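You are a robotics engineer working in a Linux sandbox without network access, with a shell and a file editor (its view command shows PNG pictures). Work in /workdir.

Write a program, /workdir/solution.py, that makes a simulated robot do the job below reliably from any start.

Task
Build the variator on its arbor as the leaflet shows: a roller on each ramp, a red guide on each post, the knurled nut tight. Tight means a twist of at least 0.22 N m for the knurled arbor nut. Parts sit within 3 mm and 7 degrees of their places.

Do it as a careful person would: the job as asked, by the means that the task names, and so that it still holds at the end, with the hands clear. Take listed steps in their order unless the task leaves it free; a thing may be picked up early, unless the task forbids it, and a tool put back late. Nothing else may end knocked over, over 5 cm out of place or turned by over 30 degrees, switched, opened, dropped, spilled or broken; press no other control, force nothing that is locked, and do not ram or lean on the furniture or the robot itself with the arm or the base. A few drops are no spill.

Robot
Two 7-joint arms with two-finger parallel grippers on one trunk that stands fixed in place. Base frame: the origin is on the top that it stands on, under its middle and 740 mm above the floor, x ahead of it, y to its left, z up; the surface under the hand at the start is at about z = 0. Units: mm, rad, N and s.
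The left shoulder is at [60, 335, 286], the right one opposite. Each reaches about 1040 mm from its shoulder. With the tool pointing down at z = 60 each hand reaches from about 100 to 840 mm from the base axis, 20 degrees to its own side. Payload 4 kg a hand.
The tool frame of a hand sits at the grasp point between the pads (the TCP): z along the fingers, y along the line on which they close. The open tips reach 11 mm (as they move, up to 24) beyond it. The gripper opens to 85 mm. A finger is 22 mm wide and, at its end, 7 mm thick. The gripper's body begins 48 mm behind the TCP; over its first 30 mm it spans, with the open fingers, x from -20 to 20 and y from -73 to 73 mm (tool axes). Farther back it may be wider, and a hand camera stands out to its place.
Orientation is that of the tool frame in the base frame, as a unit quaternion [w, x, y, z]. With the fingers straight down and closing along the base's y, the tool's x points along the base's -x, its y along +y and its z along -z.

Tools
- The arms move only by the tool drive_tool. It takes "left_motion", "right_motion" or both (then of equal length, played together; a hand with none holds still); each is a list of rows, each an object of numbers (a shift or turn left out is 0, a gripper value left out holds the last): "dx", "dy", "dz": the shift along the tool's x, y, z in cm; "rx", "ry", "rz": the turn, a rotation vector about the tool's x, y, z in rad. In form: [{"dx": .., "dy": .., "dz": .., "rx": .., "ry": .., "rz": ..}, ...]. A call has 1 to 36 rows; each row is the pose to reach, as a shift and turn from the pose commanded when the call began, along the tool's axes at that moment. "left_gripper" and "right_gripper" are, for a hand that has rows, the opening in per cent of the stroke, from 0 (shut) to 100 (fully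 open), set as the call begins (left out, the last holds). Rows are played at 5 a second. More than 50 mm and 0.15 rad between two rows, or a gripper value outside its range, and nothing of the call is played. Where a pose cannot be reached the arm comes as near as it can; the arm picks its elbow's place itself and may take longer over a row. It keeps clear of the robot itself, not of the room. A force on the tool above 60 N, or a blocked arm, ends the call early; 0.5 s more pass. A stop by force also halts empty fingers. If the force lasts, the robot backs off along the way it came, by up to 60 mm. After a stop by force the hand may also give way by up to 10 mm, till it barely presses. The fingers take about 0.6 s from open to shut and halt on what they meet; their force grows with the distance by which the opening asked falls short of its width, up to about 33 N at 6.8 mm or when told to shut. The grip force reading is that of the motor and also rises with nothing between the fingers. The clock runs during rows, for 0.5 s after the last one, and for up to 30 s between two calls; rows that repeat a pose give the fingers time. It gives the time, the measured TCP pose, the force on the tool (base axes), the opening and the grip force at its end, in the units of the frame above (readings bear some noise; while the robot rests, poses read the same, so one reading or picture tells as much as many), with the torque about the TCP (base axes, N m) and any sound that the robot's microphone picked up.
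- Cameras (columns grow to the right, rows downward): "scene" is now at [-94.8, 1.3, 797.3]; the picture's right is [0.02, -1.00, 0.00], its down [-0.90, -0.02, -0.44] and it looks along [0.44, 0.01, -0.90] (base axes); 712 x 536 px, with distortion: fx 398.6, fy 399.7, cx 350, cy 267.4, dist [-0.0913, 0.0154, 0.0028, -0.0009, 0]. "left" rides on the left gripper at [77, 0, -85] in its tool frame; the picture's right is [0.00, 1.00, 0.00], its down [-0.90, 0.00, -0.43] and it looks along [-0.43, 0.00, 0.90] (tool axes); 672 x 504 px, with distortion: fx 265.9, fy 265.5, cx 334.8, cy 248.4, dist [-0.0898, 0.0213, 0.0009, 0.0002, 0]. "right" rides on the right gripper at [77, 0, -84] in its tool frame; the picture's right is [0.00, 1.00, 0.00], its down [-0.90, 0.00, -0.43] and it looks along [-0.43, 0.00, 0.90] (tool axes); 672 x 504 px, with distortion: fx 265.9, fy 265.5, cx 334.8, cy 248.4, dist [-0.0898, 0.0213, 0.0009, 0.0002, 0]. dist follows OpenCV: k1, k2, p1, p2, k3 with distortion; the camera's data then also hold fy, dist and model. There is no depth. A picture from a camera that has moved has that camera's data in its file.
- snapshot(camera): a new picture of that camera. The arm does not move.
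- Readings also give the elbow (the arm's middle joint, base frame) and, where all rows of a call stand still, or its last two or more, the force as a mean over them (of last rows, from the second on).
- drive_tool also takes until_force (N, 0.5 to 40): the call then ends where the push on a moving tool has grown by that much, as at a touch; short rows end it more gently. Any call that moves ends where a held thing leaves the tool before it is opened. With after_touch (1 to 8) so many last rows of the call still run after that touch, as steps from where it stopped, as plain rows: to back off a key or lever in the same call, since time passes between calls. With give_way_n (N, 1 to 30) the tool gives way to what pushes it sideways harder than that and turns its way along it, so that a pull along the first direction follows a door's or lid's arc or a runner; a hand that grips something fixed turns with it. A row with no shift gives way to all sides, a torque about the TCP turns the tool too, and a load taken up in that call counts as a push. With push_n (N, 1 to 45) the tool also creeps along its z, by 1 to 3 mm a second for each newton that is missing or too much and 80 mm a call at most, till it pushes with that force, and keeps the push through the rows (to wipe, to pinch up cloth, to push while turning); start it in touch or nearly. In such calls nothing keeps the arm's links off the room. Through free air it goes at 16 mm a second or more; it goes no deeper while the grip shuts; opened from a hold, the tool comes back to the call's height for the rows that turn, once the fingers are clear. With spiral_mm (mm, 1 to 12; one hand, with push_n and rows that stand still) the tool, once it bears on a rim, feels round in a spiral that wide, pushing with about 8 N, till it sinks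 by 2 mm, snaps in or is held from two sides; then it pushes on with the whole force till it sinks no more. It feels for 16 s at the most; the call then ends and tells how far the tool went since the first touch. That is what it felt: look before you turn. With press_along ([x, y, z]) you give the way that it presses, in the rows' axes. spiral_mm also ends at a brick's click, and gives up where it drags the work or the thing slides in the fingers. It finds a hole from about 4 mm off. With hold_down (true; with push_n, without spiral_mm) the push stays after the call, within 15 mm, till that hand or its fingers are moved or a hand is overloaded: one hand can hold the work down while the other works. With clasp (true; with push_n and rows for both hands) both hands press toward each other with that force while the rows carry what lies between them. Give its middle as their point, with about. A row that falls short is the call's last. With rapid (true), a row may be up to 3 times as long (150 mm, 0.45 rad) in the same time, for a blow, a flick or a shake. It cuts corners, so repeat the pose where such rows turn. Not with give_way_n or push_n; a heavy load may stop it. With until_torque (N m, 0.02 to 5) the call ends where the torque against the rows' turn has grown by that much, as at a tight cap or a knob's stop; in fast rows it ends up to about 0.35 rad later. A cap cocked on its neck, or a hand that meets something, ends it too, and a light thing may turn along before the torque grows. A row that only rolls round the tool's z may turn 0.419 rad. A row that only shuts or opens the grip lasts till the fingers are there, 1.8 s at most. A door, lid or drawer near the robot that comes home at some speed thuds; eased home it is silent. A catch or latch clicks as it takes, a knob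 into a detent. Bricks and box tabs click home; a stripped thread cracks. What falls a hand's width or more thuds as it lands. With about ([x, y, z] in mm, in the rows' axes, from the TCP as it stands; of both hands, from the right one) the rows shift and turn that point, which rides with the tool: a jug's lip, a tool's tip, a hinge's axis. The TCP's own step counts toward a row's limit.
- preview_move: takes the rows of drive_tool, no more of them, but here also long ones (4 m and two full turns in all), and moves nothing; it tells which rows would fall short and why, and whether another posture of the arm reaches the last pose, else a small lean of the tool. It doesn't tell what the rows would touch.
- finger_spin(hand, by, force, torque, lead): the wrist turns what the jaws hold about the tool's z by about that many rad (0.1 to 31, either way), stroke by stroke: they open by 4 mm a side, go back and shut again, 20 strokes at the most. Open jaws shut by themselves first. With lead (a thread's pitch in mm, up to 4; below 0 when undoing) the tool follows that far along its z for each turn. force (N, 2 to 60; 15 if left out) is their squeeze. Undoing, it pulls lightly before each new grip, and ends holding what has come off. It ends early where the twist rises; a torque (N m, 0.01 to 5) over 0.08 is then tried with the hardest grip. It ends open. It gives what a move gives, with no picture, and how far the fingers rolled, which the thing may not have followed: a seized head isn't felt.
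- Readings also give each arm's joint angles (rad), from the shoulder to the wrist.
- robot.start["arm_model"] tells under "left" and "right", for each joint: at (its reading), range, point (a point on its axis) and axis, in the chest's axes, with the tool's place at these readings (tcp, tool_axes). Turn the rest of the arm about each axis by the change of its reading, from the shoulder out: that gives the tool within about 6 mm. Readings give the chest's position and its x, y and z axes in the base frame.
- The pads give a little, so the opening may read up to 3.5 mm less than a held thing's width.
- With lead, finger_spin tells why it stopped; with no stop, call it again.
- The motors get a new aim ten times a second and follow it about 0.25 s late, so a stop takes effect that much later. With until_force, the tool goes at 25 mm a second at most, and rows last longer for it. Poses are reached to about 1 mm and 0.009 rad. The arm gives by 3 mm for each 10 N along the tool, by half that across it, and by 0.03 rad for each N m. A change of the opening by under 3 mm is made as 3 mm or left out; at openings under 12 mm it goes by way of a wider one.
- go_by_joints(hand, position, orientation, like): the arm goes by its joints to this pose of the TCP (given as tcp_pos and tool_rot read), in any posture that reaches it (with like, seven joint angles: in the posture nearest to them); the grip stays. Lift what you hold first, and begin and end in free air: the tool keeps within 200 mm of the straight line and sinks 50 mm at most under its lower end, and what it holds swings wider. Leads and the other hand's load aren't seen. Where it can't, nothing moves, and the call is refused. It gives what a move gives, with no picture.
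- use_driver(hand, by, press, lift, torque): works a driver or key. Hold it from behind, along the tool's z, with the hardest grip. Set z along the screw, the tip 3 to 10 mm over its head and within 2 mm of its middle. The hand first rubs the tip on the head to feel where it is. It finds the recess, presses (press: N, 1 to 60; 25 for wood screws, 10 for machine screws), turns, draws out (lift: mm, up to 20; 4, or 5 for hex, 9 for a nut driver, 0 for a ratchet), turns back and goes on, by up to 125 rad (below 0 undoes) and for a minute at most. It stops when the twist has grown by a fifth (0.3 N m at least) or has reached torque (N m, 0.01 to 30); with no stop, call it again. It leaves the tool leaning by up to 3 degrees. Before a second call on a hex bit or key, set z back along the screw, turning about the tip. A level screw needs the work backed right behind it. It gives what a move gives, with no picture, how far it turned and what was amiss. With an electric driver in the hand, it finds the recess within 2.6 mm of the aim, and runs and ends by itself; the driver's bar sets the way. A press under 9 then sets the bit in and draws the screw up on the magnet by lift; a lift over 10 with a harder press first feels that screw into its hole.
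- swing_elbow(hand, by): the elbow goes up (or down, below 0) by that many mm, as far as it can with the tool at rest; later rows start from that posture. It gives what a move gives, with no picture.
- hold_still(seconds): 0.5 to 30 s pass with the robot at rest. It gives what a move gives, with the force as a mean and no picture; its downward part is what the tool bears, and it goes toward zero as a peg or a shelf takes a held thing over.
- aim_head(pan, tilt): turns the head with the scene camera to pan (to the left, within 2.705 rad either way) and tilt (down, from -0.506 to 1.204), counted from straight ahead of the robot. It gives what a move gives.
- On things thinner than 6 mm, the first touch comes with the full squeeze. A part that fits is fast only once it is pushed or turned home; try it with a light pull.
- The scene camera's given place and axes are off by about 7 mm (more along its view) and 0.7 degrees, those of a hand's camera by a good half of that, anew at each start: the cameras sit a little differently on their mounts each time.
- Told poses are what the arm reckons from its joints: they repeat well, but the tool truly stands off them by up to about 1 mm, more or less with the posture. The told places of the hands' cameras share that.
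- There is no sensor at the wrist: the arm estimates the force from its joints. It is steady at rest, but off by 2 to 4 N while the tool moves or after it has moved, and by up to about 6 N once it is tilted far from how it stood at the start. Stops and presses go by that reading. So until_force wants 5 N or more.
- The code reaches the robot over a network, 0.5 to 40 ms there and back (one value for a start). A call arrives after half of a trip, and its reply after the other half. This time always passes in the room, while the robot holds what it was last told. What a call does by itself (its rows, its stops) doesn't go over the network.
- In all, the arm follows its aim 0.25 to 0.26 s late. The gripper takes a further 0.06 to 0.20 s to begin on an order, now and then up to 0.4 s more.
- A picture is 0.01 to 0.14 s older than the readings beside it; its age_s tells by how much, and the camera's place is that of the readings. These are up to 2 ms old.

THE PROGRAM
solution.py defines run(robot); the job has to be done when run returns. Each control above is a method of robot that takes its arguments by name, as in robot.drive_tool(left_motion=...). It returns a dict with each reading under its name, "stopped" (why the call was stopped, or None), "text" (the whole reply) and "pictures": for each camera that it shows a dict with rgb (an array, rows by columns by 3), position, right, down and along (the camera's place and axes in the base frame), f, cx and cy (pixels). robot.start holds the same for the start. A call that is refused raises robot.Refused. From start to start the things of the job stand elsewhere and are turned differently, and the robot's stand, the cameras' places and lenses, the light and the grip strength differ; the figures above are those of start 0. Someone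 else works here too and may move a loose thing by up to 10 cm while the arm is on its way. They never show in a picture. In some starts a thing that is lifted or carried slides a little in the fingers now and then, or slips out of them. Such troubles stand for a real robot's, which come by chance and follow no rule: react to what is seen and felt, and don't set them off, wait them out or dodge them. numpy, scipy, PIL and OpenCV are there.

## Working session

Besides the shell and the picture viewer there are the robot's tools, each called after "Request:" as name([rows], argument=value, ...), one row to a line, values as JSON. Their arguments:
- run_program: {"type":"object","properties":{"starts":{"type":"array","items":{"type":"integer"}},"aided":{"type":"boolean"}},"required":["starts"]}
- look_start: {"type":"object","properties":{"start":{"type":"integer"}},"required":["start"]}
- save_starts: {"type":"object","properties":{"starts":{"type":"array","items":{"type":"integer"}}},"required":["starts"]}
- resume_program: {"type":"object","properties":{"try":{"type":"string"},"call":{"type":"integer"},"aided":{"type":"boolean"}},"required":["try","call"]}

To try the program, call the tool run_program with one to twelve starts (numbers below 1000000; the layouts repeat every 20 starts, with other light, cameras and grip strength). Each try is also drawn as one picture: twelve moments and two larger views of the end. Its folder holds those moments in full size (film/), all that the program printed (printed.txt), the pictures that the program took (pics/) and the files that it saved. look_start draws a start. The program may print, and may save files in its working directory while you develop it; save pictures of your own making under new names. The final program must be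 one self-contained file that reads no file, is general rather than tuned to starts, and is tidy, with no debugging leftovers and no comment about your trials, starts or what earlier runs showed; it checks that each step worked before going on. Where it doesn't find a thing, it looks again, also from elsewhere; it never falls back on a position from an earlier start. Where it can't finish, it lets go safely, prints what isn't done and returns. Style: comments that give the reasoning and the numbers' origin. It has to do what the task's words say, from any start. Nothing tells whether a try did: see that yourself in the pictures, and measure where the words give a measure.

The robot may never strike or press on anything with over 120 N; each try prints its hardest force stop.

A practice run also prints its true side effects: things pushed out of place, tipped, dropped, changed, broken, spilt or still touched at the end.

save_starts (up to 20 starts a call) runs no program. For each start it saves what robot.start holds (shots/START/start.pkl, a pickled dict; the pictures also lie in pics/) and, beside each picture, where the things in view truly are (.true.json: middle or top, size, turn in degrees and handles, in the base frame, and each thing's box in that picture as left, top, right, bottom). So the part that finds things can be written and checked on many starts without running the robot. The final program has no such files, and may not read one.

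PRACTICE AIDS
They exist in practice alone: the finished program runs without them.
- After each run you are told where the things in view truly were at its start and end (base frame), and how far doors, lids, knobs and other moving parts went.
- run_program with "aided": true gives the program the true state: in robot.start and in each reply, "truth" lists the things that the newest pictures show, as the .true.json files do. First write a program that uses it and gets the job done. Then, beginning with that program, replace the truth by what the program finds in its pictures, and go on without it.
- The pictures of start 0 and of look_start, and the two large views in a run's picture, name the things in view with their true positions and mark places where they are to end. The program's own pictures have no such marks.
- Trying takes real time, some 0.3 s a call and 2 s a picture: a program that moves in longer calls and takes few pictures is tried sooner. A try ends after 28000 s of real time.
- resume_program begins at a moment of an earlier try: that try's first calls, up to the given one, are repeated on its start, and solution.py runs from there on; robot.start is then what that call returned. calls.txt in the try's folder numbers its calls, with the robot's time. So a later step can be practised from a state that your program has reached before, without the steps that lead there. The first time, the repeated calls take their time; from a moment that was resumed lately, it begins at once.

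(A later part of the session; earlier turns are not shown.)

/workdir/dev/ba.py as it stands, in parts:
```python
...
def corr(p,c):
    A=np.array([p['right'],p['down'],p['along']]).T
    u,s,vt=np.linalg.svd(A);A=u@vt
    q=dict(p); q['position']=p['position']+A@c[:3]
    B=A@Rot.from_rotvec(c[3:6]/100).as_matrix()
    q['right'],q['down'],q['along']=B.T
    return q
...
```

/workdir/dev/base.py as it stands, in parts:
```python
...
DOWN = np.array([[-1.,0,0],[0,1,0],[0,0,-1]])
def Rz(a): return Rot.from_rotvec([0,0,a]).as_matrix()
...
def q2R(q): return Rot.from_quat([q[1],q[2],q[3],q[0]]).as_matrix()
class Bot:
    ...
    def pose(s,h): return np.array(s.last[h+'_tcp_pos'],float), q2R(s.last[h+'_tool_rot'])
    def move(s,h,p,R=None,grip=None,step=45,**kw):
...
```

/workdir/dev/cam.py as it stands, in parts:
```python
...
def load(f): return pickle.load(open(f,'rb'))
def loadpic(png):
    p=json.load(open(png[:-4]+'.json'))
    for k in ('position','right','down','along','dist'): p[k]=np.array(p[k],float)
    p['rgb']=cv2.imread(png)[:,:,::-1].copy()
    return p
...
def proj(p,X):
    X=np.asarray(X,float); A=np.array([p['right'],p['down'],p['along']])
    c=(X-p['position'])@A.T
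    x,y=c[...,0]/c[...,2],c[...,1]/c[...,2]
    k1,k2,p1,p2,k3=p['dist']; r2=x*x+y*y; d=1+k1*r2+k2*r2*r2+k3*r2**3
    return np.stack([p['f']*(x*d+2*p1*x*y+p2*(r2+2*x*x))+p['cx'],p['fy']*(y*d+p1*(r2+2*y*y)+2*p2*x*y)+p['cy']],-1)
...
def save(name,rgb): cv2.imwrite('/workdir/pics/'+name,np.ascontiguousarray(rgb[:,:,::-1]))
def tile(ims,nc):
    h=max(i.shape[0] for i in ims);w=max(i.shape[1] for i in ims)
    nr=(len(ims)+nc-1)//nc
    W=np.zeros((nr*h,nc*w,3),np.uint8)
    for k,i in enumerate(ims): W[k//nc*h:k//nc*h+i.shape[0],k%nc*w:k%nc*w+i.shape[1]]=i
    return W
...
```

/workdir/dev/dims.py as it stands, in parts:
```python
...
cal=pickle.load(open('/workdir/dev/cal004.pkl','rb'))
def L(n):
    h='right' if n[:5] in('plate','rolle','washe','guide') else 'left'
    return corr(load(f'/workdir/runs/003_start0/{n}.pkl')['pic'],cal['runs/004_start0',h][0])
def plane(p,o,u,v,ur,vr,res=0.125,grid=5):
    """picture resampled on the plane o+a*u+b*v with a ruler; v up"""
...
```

View /workdir/pics/a.png

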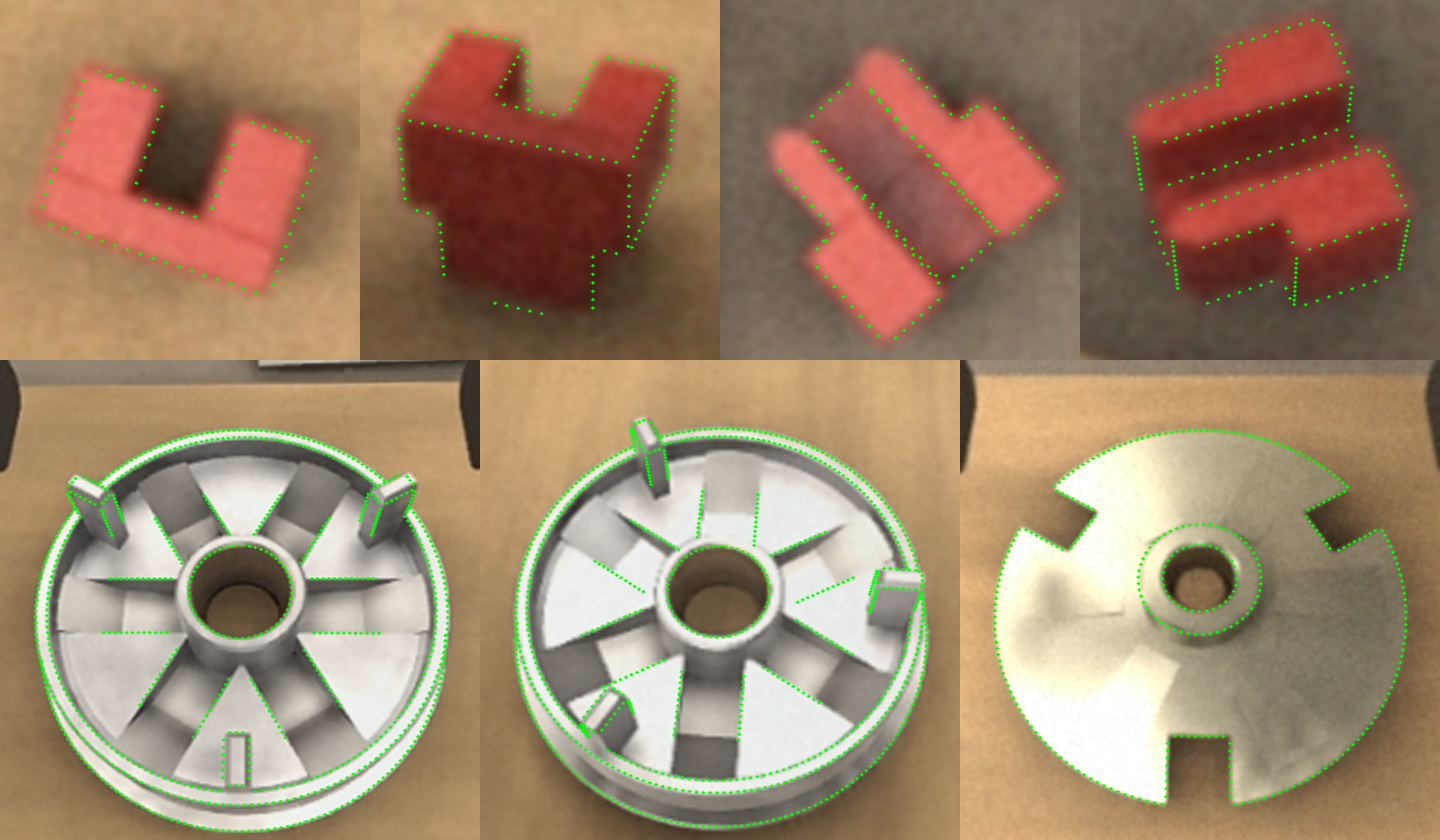

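```bash
cd /workdir; cat > dev/fing.py <<'EOF'
import sys; sys.path.insert(0,'/workdir/dev')
from dims import *
def LL(n,h,run='runs/004_start0'):
    d=load(f'/workdir/{run}/{n}.pkl');return corr(d['pic'],cal[run,h][0]),d['last']
ims=[]
for g in (100,35,15):
    p,l=LL(f'fin{g}','right');R=q2R(l['right_tool_rot']);t=np.array(l['right_tcp_pos'])
    ims.append(plane(p,t+R[:,0]*11,R[:,1],R[:,2],(-20,20) if g<100 else (25,65),(-25,32),.1))
    print(l['right_width'])
p,l=LL(f'fin35','right')
ims.append(plane(p,t+R[:,1]*15.2,R[:,0],R[:,2],(-20,20),(-25,32),.1))
for g in (100,15):
    p,l=LL(f'side{g}','left');R=q2R(l['right_tool_rot']);t=np.array(l['right_tcp_pos'])
    ims.append(plane(p,t,R[:,1],R[:,2],(-80,80),(-190,40),.4,10))
p,l=LL(f'sideB','left');R=q2R(l['right_tool_rot']);t=np.array(l['right_tcp_pos'])
ims.append(plane(p,t,R[:,0],R[:,2],(-50,110),(-190,40),.4,10))
p,l=LL(f'sideC','left');R=q2R(l['right_tool_rot']);t=np.array(l['right_tcp_pos'])
ims.append(plane(p,t,R[:,0],R[:,2],(-50,110),(-190,40),.4,10))
save('a.png',np.clip(255*(tile(ims,4)/255)**.6,0,255).astype(np.uint8))
EOF
python3 dev/fing.py
```

```text
85.2
30.4
12.3
```

View /workdir/pics/a.png

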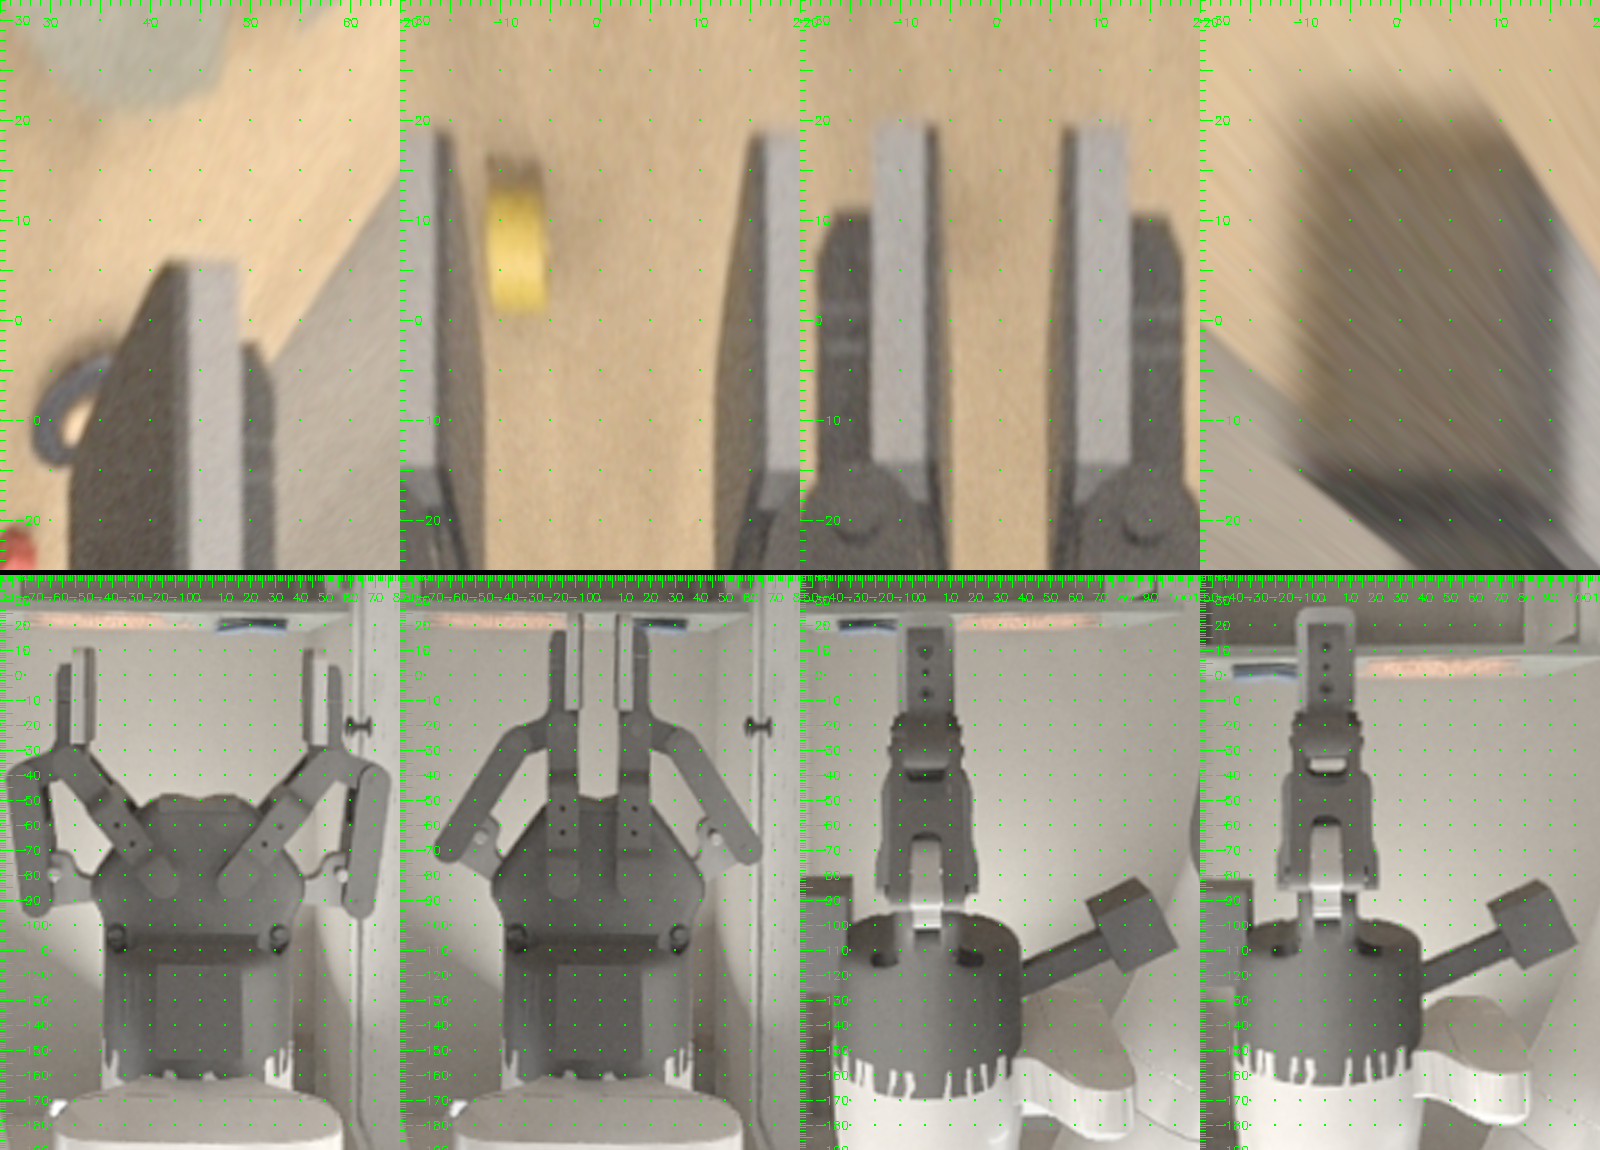

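```bash
cd /workdir; cat dev/base.py > solution.py; cat >> solution.py <<'EOF'
def run(robot):
    import sys
    log=open('log.txt','w')
    np.set_printoptions(precision=2,suppress=True,linewidth=200)
    b=Bot(robot)
    b.move('left',[300,520,300],Rz(1.5)@DOWN)
    rng=np.random.default_rng(0)
    h='right'
    for k in range(5):
        R=Rz(-1-k*.7)@DOWN; p=np.array([360,90,190.])+rng.normal(size=3)*[30,30,0]
        b.move(h,p,R); out=[b.pose(h)[0]-p]
        for dz,st in ((15,10),(8,4),(4,2),(2,1),(2,1),(0,1),(0,1)):
            p=p-[0,0,dz]; b.move(h,p,R,step=st); out.append(b.pose(h)[0]-p)
        b.last=robot.hold_still(seconds=.5); out.append(b.pose(h)[0]-p)
        print(np.array(out).T,file=log)
    b.move('right',[330,0,200],Rz(-2.5)@DOWN)
    def prev(h,pts):
        p0,R0=b.pose(h)
        rows=[dict(zip(('dx','dy','dz','rx','ry','rz'),[float(v) for v in np.r_[R0.T@(np.array(p)-p0)/10,Rot.from_matrix(R0.T@R).as_rotvec()]])) for p,R in pts]
        return robot.preview_move(**{h+'_motion':rows})['text']
    def tilt(az,t): return Rot.from_rotvec(np.array([-np.sin(az),np.cos(az),0])*t).as_matrix()
    b.move('right',[330,0,200],grip=55)
    for xy in ((137,338),(165,311),(189,382),(222,393),(128,295),(156,203),(114,112)):
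        for az,t in ((0,0),(-1.2,.26),(-1.2,.52),(-.6,.52)):
            R=tilt(az,t)@Rz(az-np.pi if t else -2.5)@Rz(0 if t==0 else np.pi)@DOWN
            tip=np.array([*xy,3.]); p=tip-R[:,2]*22
            print('right',xy,az,t,prev('right',[(p+[0,0,100],R),(p,R)])[:170],file=log)
    b.move('right',[330,-400,300],Rz(-1.5)@DOWN)
    b.move('left',[350,330,150],Rz(2)@DOWN,grip=55)
    for xy in ((137,338),(165,311),(189,382),(222,393)):
        for az,t in ((0,.6),(-.8,.6),(-.8,.8),(.8,.6)):
          for fl in (0,1):
            R=tilt(az,t)@Rz(az+fl*np.pi)@DOWN
            tip=np.array([*xy,6.]); p=tip-R[:,2]*22
            print('left',xy,az,t,fl,prev('left',[(p+[0,0,60],R),(p,R)])[:170],file=log)
    log.close()
EOF
cat > dev/swiv.py <<'EOF'
import sys,glob; sys.path.insert(0,'/workdir/dev')
from base import *
from cam import load
np.set_printoptions(precision=2,suppress=True,linewidth=200)
for h,sg in(('left',1),('right',-1)):
  for i in list(range(0,11,2))+list(range(11,26,2)):
    l=load(f'runs/004_start0/{h}{i}.pkl')['last'];R=q2R(l[h+'_tool_rot']);W=np.array(l[h+'_tcp_pos'])-R[:,2]*309.5
    S=np.array([60,sg*330,286.]);E=np.array(l[h+'_elbow']);u=(W-S)/np.linalg.norm(W-S);up=np.array([0,0,1])-u*u[2];up/=np.linalg.norm(up);o=np.cross(up,u)*sg
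    print(h,i,'swivel out %.2f'%np.arctan2((E-S)@o,(E-S)@up),'q7',l[h+'_joint angles'][6],end=' | ')
  print()
EOF
python3 dev/swiv.py
```

```text
left 0 swivel out 0.33 q7 2.185 | left 2 swivel out 0.17 q7 1.398 | left 4 swivel out 0.07 q7 0.459 | left 6 swivel out -0.01 q7 -0.557 | left 8 swivel out -0.11 q7 -1.48 | left 10 swivel out -0.25 q7 -2.276 | left 11 swivel out -0.03 q7 -1.056 | left 13 swivel out -0.14 q7 -1.175 | left 15 swivel out -0.20 q7 -1.655 | left 17 swivel out 0.04 q7 0.965 | left 19 swivel out -0.08 q7 0.426 | left 21 swivel out 0.09 q7 1.977 | left 23 swivel out 0.25 q7 2.304 | left 25 swivel out 0.39 q7 2.161 | 
right 0 swivel out 0.63 q7 1.803 | right 2 swivel out 0.40 q7 0.932 | right 4 swivel out 0.22 q7 0.019 | right 6 swivel out 0.07 q7 -0.923 | right 8 swivel out -0.09 q7 -1.784 | right 10 swivel out -0.28 q7 -2.602 | right 11 swivel out -0.02 q7 -1.335 | right 13 swivel out 0.04 q7 -1.154 | right 15 swivel out -0.04 q7 -1.869 | right 17 swivel out 0.16 q7 -0.483 | right 19 swivel out 0.29 q7 0.016 | right 21 swivel out 0.61 q7 1.363 | right 23 swivel out 0.71 q7 1.497 | right 25 swivel out 0.80 q7 1.623 | 
```

Request:
run_program(starts=[9])

```text
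start 9: the program ran to its end; ended at 58 s after 110 calls; force stops 0; side effects: none; picture: runs/005_start9/film.png
truly, at the start (base frame, mm): brass spacer middle [215.0, 230.0, 23.0], turned -90.0 degrees; drive boss middle [128.0, 295.0, 12.0], turned -91.0 degrees; variator pulley middle [345.0, 280.0, 33.0], turned -90.0 degrees; roller weight middle [205.0, -40.0, 21.0], turned -90.0 degrees; roller weight middle [205.0, -95.0, 21.0], turned -90.0 degrees; roller weight middle [205.0, -150.0, 21.0], turned -90.0 degrees; roller weight middle [260.0, -40.0, 21.0], turned -90.0 degrees; roller weight middle [260.0, -95.0, 21.0], turned -90.0 degrees; roller weight middle [260.0, -150.0, 21.0], turned -90.0 degrees; ramp plate middle [365.0, -80.0, 26.0], turned -90.0 degrees; slide guide middle [175.0, -8.0, 21.0], turned -81.0 degrees; slide guide middle [288.0, -278.0, 9.0], turned 92.0 degrees; slide guide middle [337.0, -175.0, 21.0], turned -151.0 degrees; arbor washer middle [385.0, -185.0, 22.0], turned -90.0 degrees; knurled arbor nut middle [137.0, 338.0, 8.0], turned -175.0 degrees; variator leaflet middle [563.0, 144.0, 133.0], turned -90.0 degrees
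truly, at the end (base frame, mm): brass spacer middle [215.0, 230.0, 23.0], turned -90.0 degrees; drive boss middle [128.0, 295.0, 12.0], turned -91.0 degrees; variator pulley middle [345.0, 280.0, 33.0], turned -90.0 degrees; roller weight middle [205.0, -40.0, 21.0], turned -90.0 degrees; roller weight middle [205.0, -95.0, 21.0], turned -90.0 degrees; roller weight middle [205.0, -150.0, 21.0], turned -90.0 degrees; roller weight middle [260.0, -40.0, 21.0], turned -90.0 degrees; roller weight middle [260.0, -95.0, 21.0], turned -90.0 degrees; roller weight middle [260.0, -150.0, 21.0], turned -90.0 degrees; ramp plate middle [365.0, -80.0, 26.0], turned -90.0 degrees; slide guide middle [175.0, -8.0, 21.0], turned -81.0 degrees; slide guide middle [288.0, -278.0, 9.0], turned 92.0 degrees; slide guide middle [337.0, -175.0, 21.0], turned -151.0 degrees; arbor washer middle [385.0, -185.0, 22.0], turned -90.0 degrees; knurled arbor nut middle [137.0, 338.0, 8.0], turned -175.0 degrees; variator arbor middle [310.0, 90.0, 63.0], turned -90.0 degrees
```

```bash
cd /workdir; sed -e 's/hand would fall short//; s/ hand would reach.*/ OK/' runs/005_start9/log.txt | cut -c1-150
```

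```text
[[ 0.23 -0.87  0.03 -0.27  0.73  0.23 -0.57  0.43  0.43]
 [-0.14 -0.44 -0.04  0.16  0.16 -0.14  0.06 -0.04 -0.04]
 [-0.4   0.3  -0.1  -0.2   0.6  -0.3  -0.1  -0.2  -0.1 ]]
[[-1.05  1.15 -0.25  0.15 -0.45 -0.35 -0.35  0.35  0.35]
 [ 0.27 -0.33  0.37 -0.43 -0.13  0.17  0.17 -0.23 -0.13]
 [ 0.5  -0.8   0.3   0.3   0.1  -0.4  -0.2   0.    0.  ]]
[[ 0.18  0.18  0.18  0.08 -0.42  0.68 -0.42 -0.82 -0.62]
 [-0.41  0.49 -0.21 -0.31  0.09 -0.01  0.09 -0.11 -0.01]
 [-0.2   0.3   0.2   0.8  -0.8   0.   -0.3   0.9   0.9 ]]
[[ 0.56 -0.14  0.46  0.16 -0.54 -0.24 -0.14 -0.24 -0.24]
 [-0.7  -0.    0.5   0.1  -0.3   0.1  -0.    0.2   0.2 ]
 [-0.2  -0.9   0.2   0.3   0.2  -0.5   0.4  -0.5  -0.5 ]]
[[ 0.25 -0.05 -0.05  0.15  0.25 -0.55  0.65 -0.55 -0.55]
 [-0.04 -0.54 -0.24  0.46  0.16  0.06 -0.64  0.16  0.26]
 [ 0.1   0.3  -0.9   1.1  -0.6   0.2   0.   -0.1   0.3 ]]
right (137, 338) 0 0 right : row 1, 2 (row 1: the arm would meet the robot's body; short by 60.0 mm and 0.0 rad; no clear posture reaches the last pos
right (137, 338) -1.2 0.26 right : row 1, 2 (row 1: the arm would meet the other arm; short by 57.0 mm and 0.192 rad; no clear posture reaches the las
right (137, 338) -1.2 0.52 right : row 1, 2 (row 1: the arm would meet the other arm; short by 22.0 mm and 0.07 rad; no clear posture reaches the last
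right (137, 338) -0.6 0.52 right : row 1, 2 (row 1: the arm would meet the other arm; short by 6.0 mm and 0.035 rad; no clear posture reaches the last
right (165, 311) 0 0 right : row 2 (row 2: the arm would meet the other arm; short by 7.0 mm and 0.0 rad; no clear posture reaches the last pose from 
right (165, 311) -1.2 0.26 right : row 1, 2 (row 1: the arm would meet the other arm; short by 7.0 mm and 0.035 rad; no clear posture reaches the last
right (165, 311) -1.2 0.52 every row is in reach
right (165, 311) -0.6 0.52 every row is in reach
right (189, 382) 0 0 every row is in reach
right (189, 382) -1.2 0.26 every row is in reach
right (189, 382) -1.2 0.52 every row is in reach
right (189, 382) -0.6 0.52 every row is in reach
right (222, 393) 0 0 right : row 1, 2 (row 1: joint 4 at its end (1 is at the shoulder); short by 24.0 mm and 0.0 rad; no clear posture reaches the la
right (222, 393) -1.2 0.26 every row is in reach
right (222, 393) -1.2 0.52 every row is in reach
right (222, 393) -0.6 0.52 every row is in reach
right (128, 295) 0 0 right : row 1, 2 (row 1: the arm would meet the robot's body; short by 53.0 mm and 0.0 rad; no clear posture reaches the last pos
right (128, 295) -1.2 0.26 right : row 1, 2 (row 1: the arm would meet the other arm; short by 44.0 mm and 0.157 rad; no clear posture reaches the las
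right (128, 295) -1.2 0.52 right : row 1, 2 (row 1: the arm would meet the other arm; short by 10.0 mm and 0.035 rad; no clear posture reaches the las
right (128, 295) -0.6 0.52 right : row 1, 2 (row 1: the arm would meet the other arm; short by 13.0 mm and 0.07 rad; no clear posture reaches the last
right (156, 203) 0 0 every row is in reach
right (156, 203) -1.2 0.26 every row is in reach
right (156, 203) -1.2 0.52 every row is in reach
right (156, 203) -0.6 0.52 every row is in reach
right (114, 112) 0 0 every row is in reach
right (114, 112) -1.2 0.26 every row is in reach
right (114, 112) -1.2 0.52 every row is in reach
right (114, 112) -0.6 0.52 every row is in reach
left (137, 338) 0 0.6 0 every row is in reach
left (137, 338) 0 0.6 1 every row is in reach
left (137, 338) -0.8 0.6 0 left : row 1, 2 (row 1: the arm would meet the robot's body; short by 7.0 mm and 0.087 rad; another posture of the arm reac
left (137, 338) -0.8 0.6 1 left : row 1, 2 (row 1: the arm would meet the robot's body; short by 9.0 mm and 0.035 rad; another posture of the arm reac
left (137, 338) -0.8 0.8 0 left : row 1, 2 (row 1: the arm would meet the robot's body; short by 6.0 mm and 0.087 rad; another posture of the arm reac
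left (137, 338) -0.8 0.8 1 left : row 1, 2 (row 1: the arm would meet the robot's body; short by 7.0 mm and 0.035 rad; another posture of the arm reac
left (137, 338) 0.8 0.6 0 left : row 1, 2 (row 1: the arm would meet the robot's body; short by 7.0 mm and 0.035 rad; another posture of the arm reach
left (137, 338) 0.8 0.6 1 left : row 1, 2 (row 1: the arm would meet the robot's body; short by 4.0 mm and 0.035 rad; another posture of the arm reach
left (165, 311) 0 0.6 0 every row is in reach
left (165, 311) 0 0.6 1 every row is in reach
left (165, 311) -0.8 0.6 0 every row is in reach
left (165, 311) -0.8 0.6 1 every row is in reach
left (165, 311) -0.8 0.8 0 every row is in reach
left (165, 311) -0.8 0.8 1 every row is in reach
left (165, 311) 0.8 0.6 0 every row is in reach
left (165, 311) 0.8 0.6 1 every row is in reach
left (189, 382) 0 0.6 0 every row is in reach
left (189, 382) 0 0.6 1 every row is in reach
left (189, 382) -0.8 0.6 0 every row is in reach
left (189, 382) -0.8 0.6 1 every row is in reach
left (189, 382) -0.8 0.8 0 every row is in reach
left (189, 382) -0.8 0.8 1 every row is in reach
left (189, 382) 0.8 0.6 0 every row is in reach
left (189, 382) 0.8 0.6 1 every row is in reach
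left (222, 393) 0 0.6 0 every row is in reach
left (222, 393) 0 0.6 1 every row is in reach
left (222, 393) -0.8 0.6 0 every row is in reach
left (222, 393) -0.8 0.6 1 every row is in reach
left (222, 393) -0.8 0.8 0 every row is in reach
left (222, 393) -0.8 0.8 1 every row is in reach
left (222, 393) 0.8 0.6 0 every row is in reach
left (222, 393) 0.8 0.6 1 every row is in reach
```

```bash
cd /workdir; cat dev/base.py > solution.py; cat >> solution.py <<'EOF'
def run(robot):
    log=open('log.txt','w')
    np.set_printoptions(precision=2,suppress=True,linewidth=220)
    b=Bot(robot)
    b.move('left',[300,520,300],Rz(1.5)@DOWN)
    h='right'
    b.move(h,[360,60,230],Rz(-2)@DOWN)
    p0=b.pose(h)[0]
    def go(rows,**kw):
        t=b.last['time_s']
        b.last=robot.drive_tool(right_motion=rows,**kw); return np.r_[b.pose(h)[0]-p0,b.last['time_s']-t,b.last['right_force'][2]]
    for name,rows,kw,dz in (('zero',[dict(dz=0)],{},0),('zero3',[dict(dz=0)]*3,{},0),('dz2',[dict(dz=.2)],{},2),('up2+hold',[dict(dz=-.2)]*4,{},-2),('dz2 force',[dict(dz=.2)],dict(until_force=8),2),('dz6 slow',[dict(dz=.1*(i+1)) for i in range(6)],{},6),('dx.2',[dict(dx=.02)],{},0),('grip',[dict(dz=0)],dict(right_gripper=50),0)):
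        out=[]
        for k in range(12):
            p0=p0-[0,0,dz]; out.append(go(rows,**kw))
        print(name,file=log);print(np.array(out).T,file=log)
    log.close()
EOF
```

```text
(no output)
```

Request:
run_program(starts=[9])

```text
start 9: the program ran to its end; ended at 99 s after 98 calls; force stops 0; side effects: none; picture: runs/006_start9/film.png
truly, at the start (base frame, mm): brass spacer middle [215.0, 230.0, 23.0], turned -90.0 degrees; drive boss middle [128.0, 295.0, 12.0], turned -91.0 degrees; variator pulley middle [345.0, 280.0, 33.0], turned -90.0 degrees; roller weight middle [205.0, -40.0, 21.0], turned -90.0 degrees; roller weight middle [205.0, -95.0, 21.0], turned -90.0 degrees; roller weight middle [205.0, -150.0, 21.0], turned -90.0 degrees; roller weight middle [260.0, -40.0, 21.0], turned -90.0 degrees; roller weight middle [260.0, -95.0, 21.0], turned -90.0 degrees; roller weight middle [260.0, -150.0, 21.0], turned -90.0 degrees; ramp plate middle [365.0, -80.0, 26.0], turned -90.0 degrees; slide guide middle [175.0, -8.0, 21.0], turned -81.0 degrees; slide guide middle [288.0, -278.0, 9.0], turned 92.0 degrees; slide guide middle [337.0, -175.0, 21.0], turned -151.0 degrees; arbor washer middle [385.0, -185.0, 22.0], turned -90.0 degrees; knurled arbor nut middle [137.0, 338.0, 8.0], turned -175.0 degrees; variator leaflet middle [563.0, 144.0, 133.0], turned -90.0 degrees
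truly, at the end (base frame, mm): brass spacer middle [215.0, 230.0, 23.0], turned -90.0 degrees; drive boss middle [128.0, 295.0, 12.0], turned -91.0 degrees; variator pulley middle [345.0, 280.0, 33.0], turned -90.0 degrees; roller weight middle [205.0, -40.0, 21.0], turned -90.0 degrees; roller weight middle [205.0, -95.0, 21.0], turned -90.0 degrees; roller weight middle [205.0, -150.0, 21.0], turned -90.0 degrees; roller weight middle [260.0, -40.0, 21.0], turned -90.0 degrees; roller weight middle [260.0, -95.0, 21.0], turned -90.0 degrees; roller weight middle [260.0, -150.0, 21.0], turned -90.0 degrees; ramp plate middle [365.0, -80.0, 26.0], turned -90.0 degrees; slide guide middle [175.0, -8.0, 21.0], turned -81.0 degrees; slide guide middle [288.0, -278.0, 9.0], turned 92.0 degrees; slide guide middle [337.0, -175.0, 21.0], turned -151.0 degrees; arbor washer middle [385.0, -185.0, 22.0], turned -90.0 degrees; knurled arbor nut middle [137.0, 338.0, 8.0], turned -175.0 degrees; variator arbor middle [310.0, 90.0, 63.0], turned -90.0 degrees
```

```bash
cd /workdir; cat runs/006_start9/log.txt
```

```text
zero
[[-0.1 -0.1 -0.1 -0.1 -0.1 -0.1 -0.1 -0.1 -0.1 -0.1 -0.1 -0.1]
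 [ 0.   0.  -0.1  0.  -0.1 -0.1 -0.1  0.  -0.1  0.   0.   0. ]
 [ 0.2  0.2  0.2  0.2  0.2  0.2  0.2  0.2  0.2  0.2  0.2  0.2]
 [ 0.7  0.7  0.7  0.7  0.8  0.7  0.7  0.7  0.7  0.7  0.7  0.8]
 [ 2.5  2.4  2.5  2.5  2.4  2.5  2.4  2.5  2.4  2.3  2.4  2.5]]
zero3
[[-0.1 -0.1 -0.1 -0.1 -0.1 -0.1 -0.1 -0.1 -0.1 -0.1 -0.1 -0.1]
 [-0.1  0.  -0.1 -0.1 -0.1 -0.1 -0.1 -0.1  0.  -0.1  0.   0. ]
 [ 0.2  0.2  0.2  0.2  0.2  0.2  0.2  0.2  0.2  0.2  0.2  0.2]
 [ 1.1  1.1  1.1  1.1  1.1  1.1  1.2  1.1  1.1  1.1  1.1  1.1]
 [ 2.4  2.5  2.5  2.5  2.5  2.3  2.4  2.5  2.4  2.5  2.3  2.4]]
dz2
[[-0.2 -0.3 -0.3 -0.3 -0.3 -0.2 -0.2 -0.1 -0.1  0.1 -0.3 -0.1]
 [ 0.   0.1  0.  -0.1 -0.1 -0.1 -0.1  0.   0.1  0.   0.2 -0.2]
 [-0.3 -0.4  0.3  0.   0.  -0.2 -0.3  0.3 -0.1 -0.3 -0.3  0.1]
 [ 0.7  0.8  0.7  0.7  0.7  0.7  0.7  0.7  0.8  0.7  0.7  0.7]
 [ 2.4  4.5  4.8  3.3  2.8  2.5  3.   1.6  2.   1.2  1.2  3.1]]
up2+hold
[[-0.1 -0.2 -0.1 -0.2 -0.1 -0.2 -0.2 -0.2  0.  -0.1  0.  -0.1]
 [-0.1  0.  -0.1  0.   0.  -0.1  0.   0.1 -0.2 -0.1 -0.1 -0.2]
 [-0.2 -0.1 -0.3 -0.3 -0.3 -0.3 -0.5  0.1  0.1 -0.1 -0.4 -0.5]
 [ 1.3  1.3  1.3  1.4  1.3  1.3  1.3  1.3  1.3  1.3  1.4  1.3]
 [ 0.6  1.1  0.6 -0.2  0.7 -1.6 -0.3  1.2  2.5  2.6 -0.9 -0.4]]
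dz2 force
[[ 0.  -0.1 -0.1 -0.2  0.  -0.2  0.   0.1  0.2 -0.1 -0.1  0. ]
 [-0.1 -0.1  0.  -0.5 -0.5 -0.2 -0.1 -0.3 -0.2 -0.3 -0.2 -0.1]
 [-0.4  0.5 -0.1 -0.6  0.2 -0.4  0.5 -0.1 -0.3 -0.3 -0.4  0.2]
 [ 0.7  0.7  0.7  0.7  0.8  0.7  0.7  0.7  0.7  0.7  0.7  0.8]
 [ 0.2  1.7  1.2  0.9  2.1  1.8  3.   3.6  2.4  1.9  4.3  3.2]]
dz6 slow
[[-0.4 -0.2 -0.3 -0.4  0.   0.  -0.5 -0.5 -0.4 -0.4 -0.6 -0.7]
 [-0.3  0.2 -0.4 -0.2 -0.3 -0.2 -0.1  0.   0.1  0.1 -0.4 -0.2]
 [ 0.1  0.  -0.2  0.2  0.  -0.4 -0.1 -0.2 -0.4 -0.4  0.1 -0.2]
 [ 1.7  1.7  1.7  1.7  1.7  1.7  1.7  1.8  1.7  1.7  1.7  1.7]
 [ 2.8  0.6  3.   2.   3.8  2.9  0.4  2.3  2.3  2.8  2.5  2.4]]
dx.2
[[-0.8 -0.7  0.4 -0.2 -0.1 -0.1 -0.1 -0.1 -0.1  1.   0.4  0.4]
 [-0.2 -0.2 -0.2  1.2  1.1  1.2  1.2  1.1  1.1  2.4  1.8  1.9]
 [ 0.1  0.1  0.1 -0.1 -0.1 -0.1 -0.1 -0.1 -0.1  0.2  0.1  0.1]
 [ 0.7  0.7  0.8  0.7  0.7  0.7  0.7  0.7  0.7  0.8  0.7  0.7]
 [ 2.4  2.4  1.9  1.   0.8  0.8  1.   1.   0.8  1.8  2.2  2. ]]
grip
[[0.4 0.4 0.4 0.4 0.4 0.4 0.4 0.4 0.4 0.4 0.4 0.4]
 [1.8 1.9 1.8 1.8 1.8 1.8 1.8 1.8 1.8 1.8 1.8 1.8]
 [0.  0.  0.  0.  0.  0.  0.  0.  0.  0.  0.  0. ]
 [1.1 0.7 0.7 0.8 0.7 0.7 0.7 0.7 0.7 0.7 0.8 0.7]
 [2.3 2.2 2.1 2.1 2.1 2.3 2.1 2.2 2.  1.9 2.  2.3]]
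```

```bash
cd /workdir; cat > dev/fix.py <<'EOF'
import sys; sys.path.insert(0,'/workdir/dev')
from dims import *
def LL(n,h,run='runs/004_start0'):
    d=load(f'/workdir/{run}/{n}.pkl');return corr(d['pic'],cal[run,h][0])
a=plane(LL('left11','left'),[360,90,12],[0,-1,0],[1,0,0],(-400,400),(-420,200),.8,50)
b=plane(L('arbor0'),[360,90,20],[0,-1,0],[1,0,0],(-90,90),(-80,80),.3,10)
c=plane(LL('left13','left'),[60,330,0],[0,-1,0],[1,0,0],(-80,420),(-20,150),.6,10)
save('a.png',np.vstack([tile([a,b],2)[:, :1600],np.pad(c,((0,0),(0,1600-c.shape[1]),(0,0)))]))
EOF
python3 dev/fix.py
cat > dev/col.py <<'EOF'
import sys; sys.path.insert(0,'/workdir/dev')
from cam import *
np.set_printoptions(precision=2,suppress=True,linewidth=200)
R={k:[] for k in('wood','table','red','yellow','blue','brass','paper')}
for s in range(20):
    for c in('scene','left','right'):
        p=loadpic(f'shots/{s}/pics/000_{c}.png');T=json.load(open(f'shots/{s}/pics/000_{c}.true.json'))['things']
        im=cv2.GaussianBlur(p['rgb'].astype(np.float32),(0,0),.8)+8
        f=np.dstack([np.log(im[...,0]/im[...,1]),np.log(im[...,1]/im[...,2]),im.mean(2)])
        w=[t for t in json.load(open(f'shots/{s}/pics/000_scene.true.json'))['things'] if 'washer' in t['name']][0]['centre']
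        A=np.array([w[0]-75,w[1]+275,0])
        def at(k,X):
            u=np.round(proj(p,X)).astype(int)
            if 3<u[0]<660 and 3<u[1]<(300 if c!='scene' else 530): R[k].append(f[u[1],u[0]])
        at('wood',A+[100,-90,12]);at('table',A+[0,-440,0]);at('blue',A+[-38,-25,28]);
        for t in T:
            x0,y0,x1,y1=t['box'];b=f[max(y0,0):y1,max(x0,0):x1].reshape(-1,3)
            if len(b)<30: continue
            if 'guide' in t['name']: R['red'].append(b[np.argsort(b[:,0])[int(len(b)*.8)]])
            if 'roller' in t['name']: R['yellow'].append(b[np.argsort(b[:,1])[int(len(b)*.8)]])
            if 'spacer' in t['name']: R['brass'].append(b[np.argsort(b[:,1])[int(len(b)*.7)]])
for k,v in R.items():
    if v: print(k,len(v),np.percentile(v,[0,5,50,95,100],axis=0).T.tolist().__repr__().replace('0000','')[:0],*np.percentile(v,[0,5,50,95,100],axis=0).T)
EOF
python3 dev/col.py
```

```text
Traceback (most recent call last):
  File "/workdir/dev/col.py", line 17, in <module>
    x0,y0,x1,y1=t['box'];b=f[max(y0,0):y1,max(x0,0):x1].reshape(-1,3)
                ~^^^^^^^
KeyError: 'box'
```

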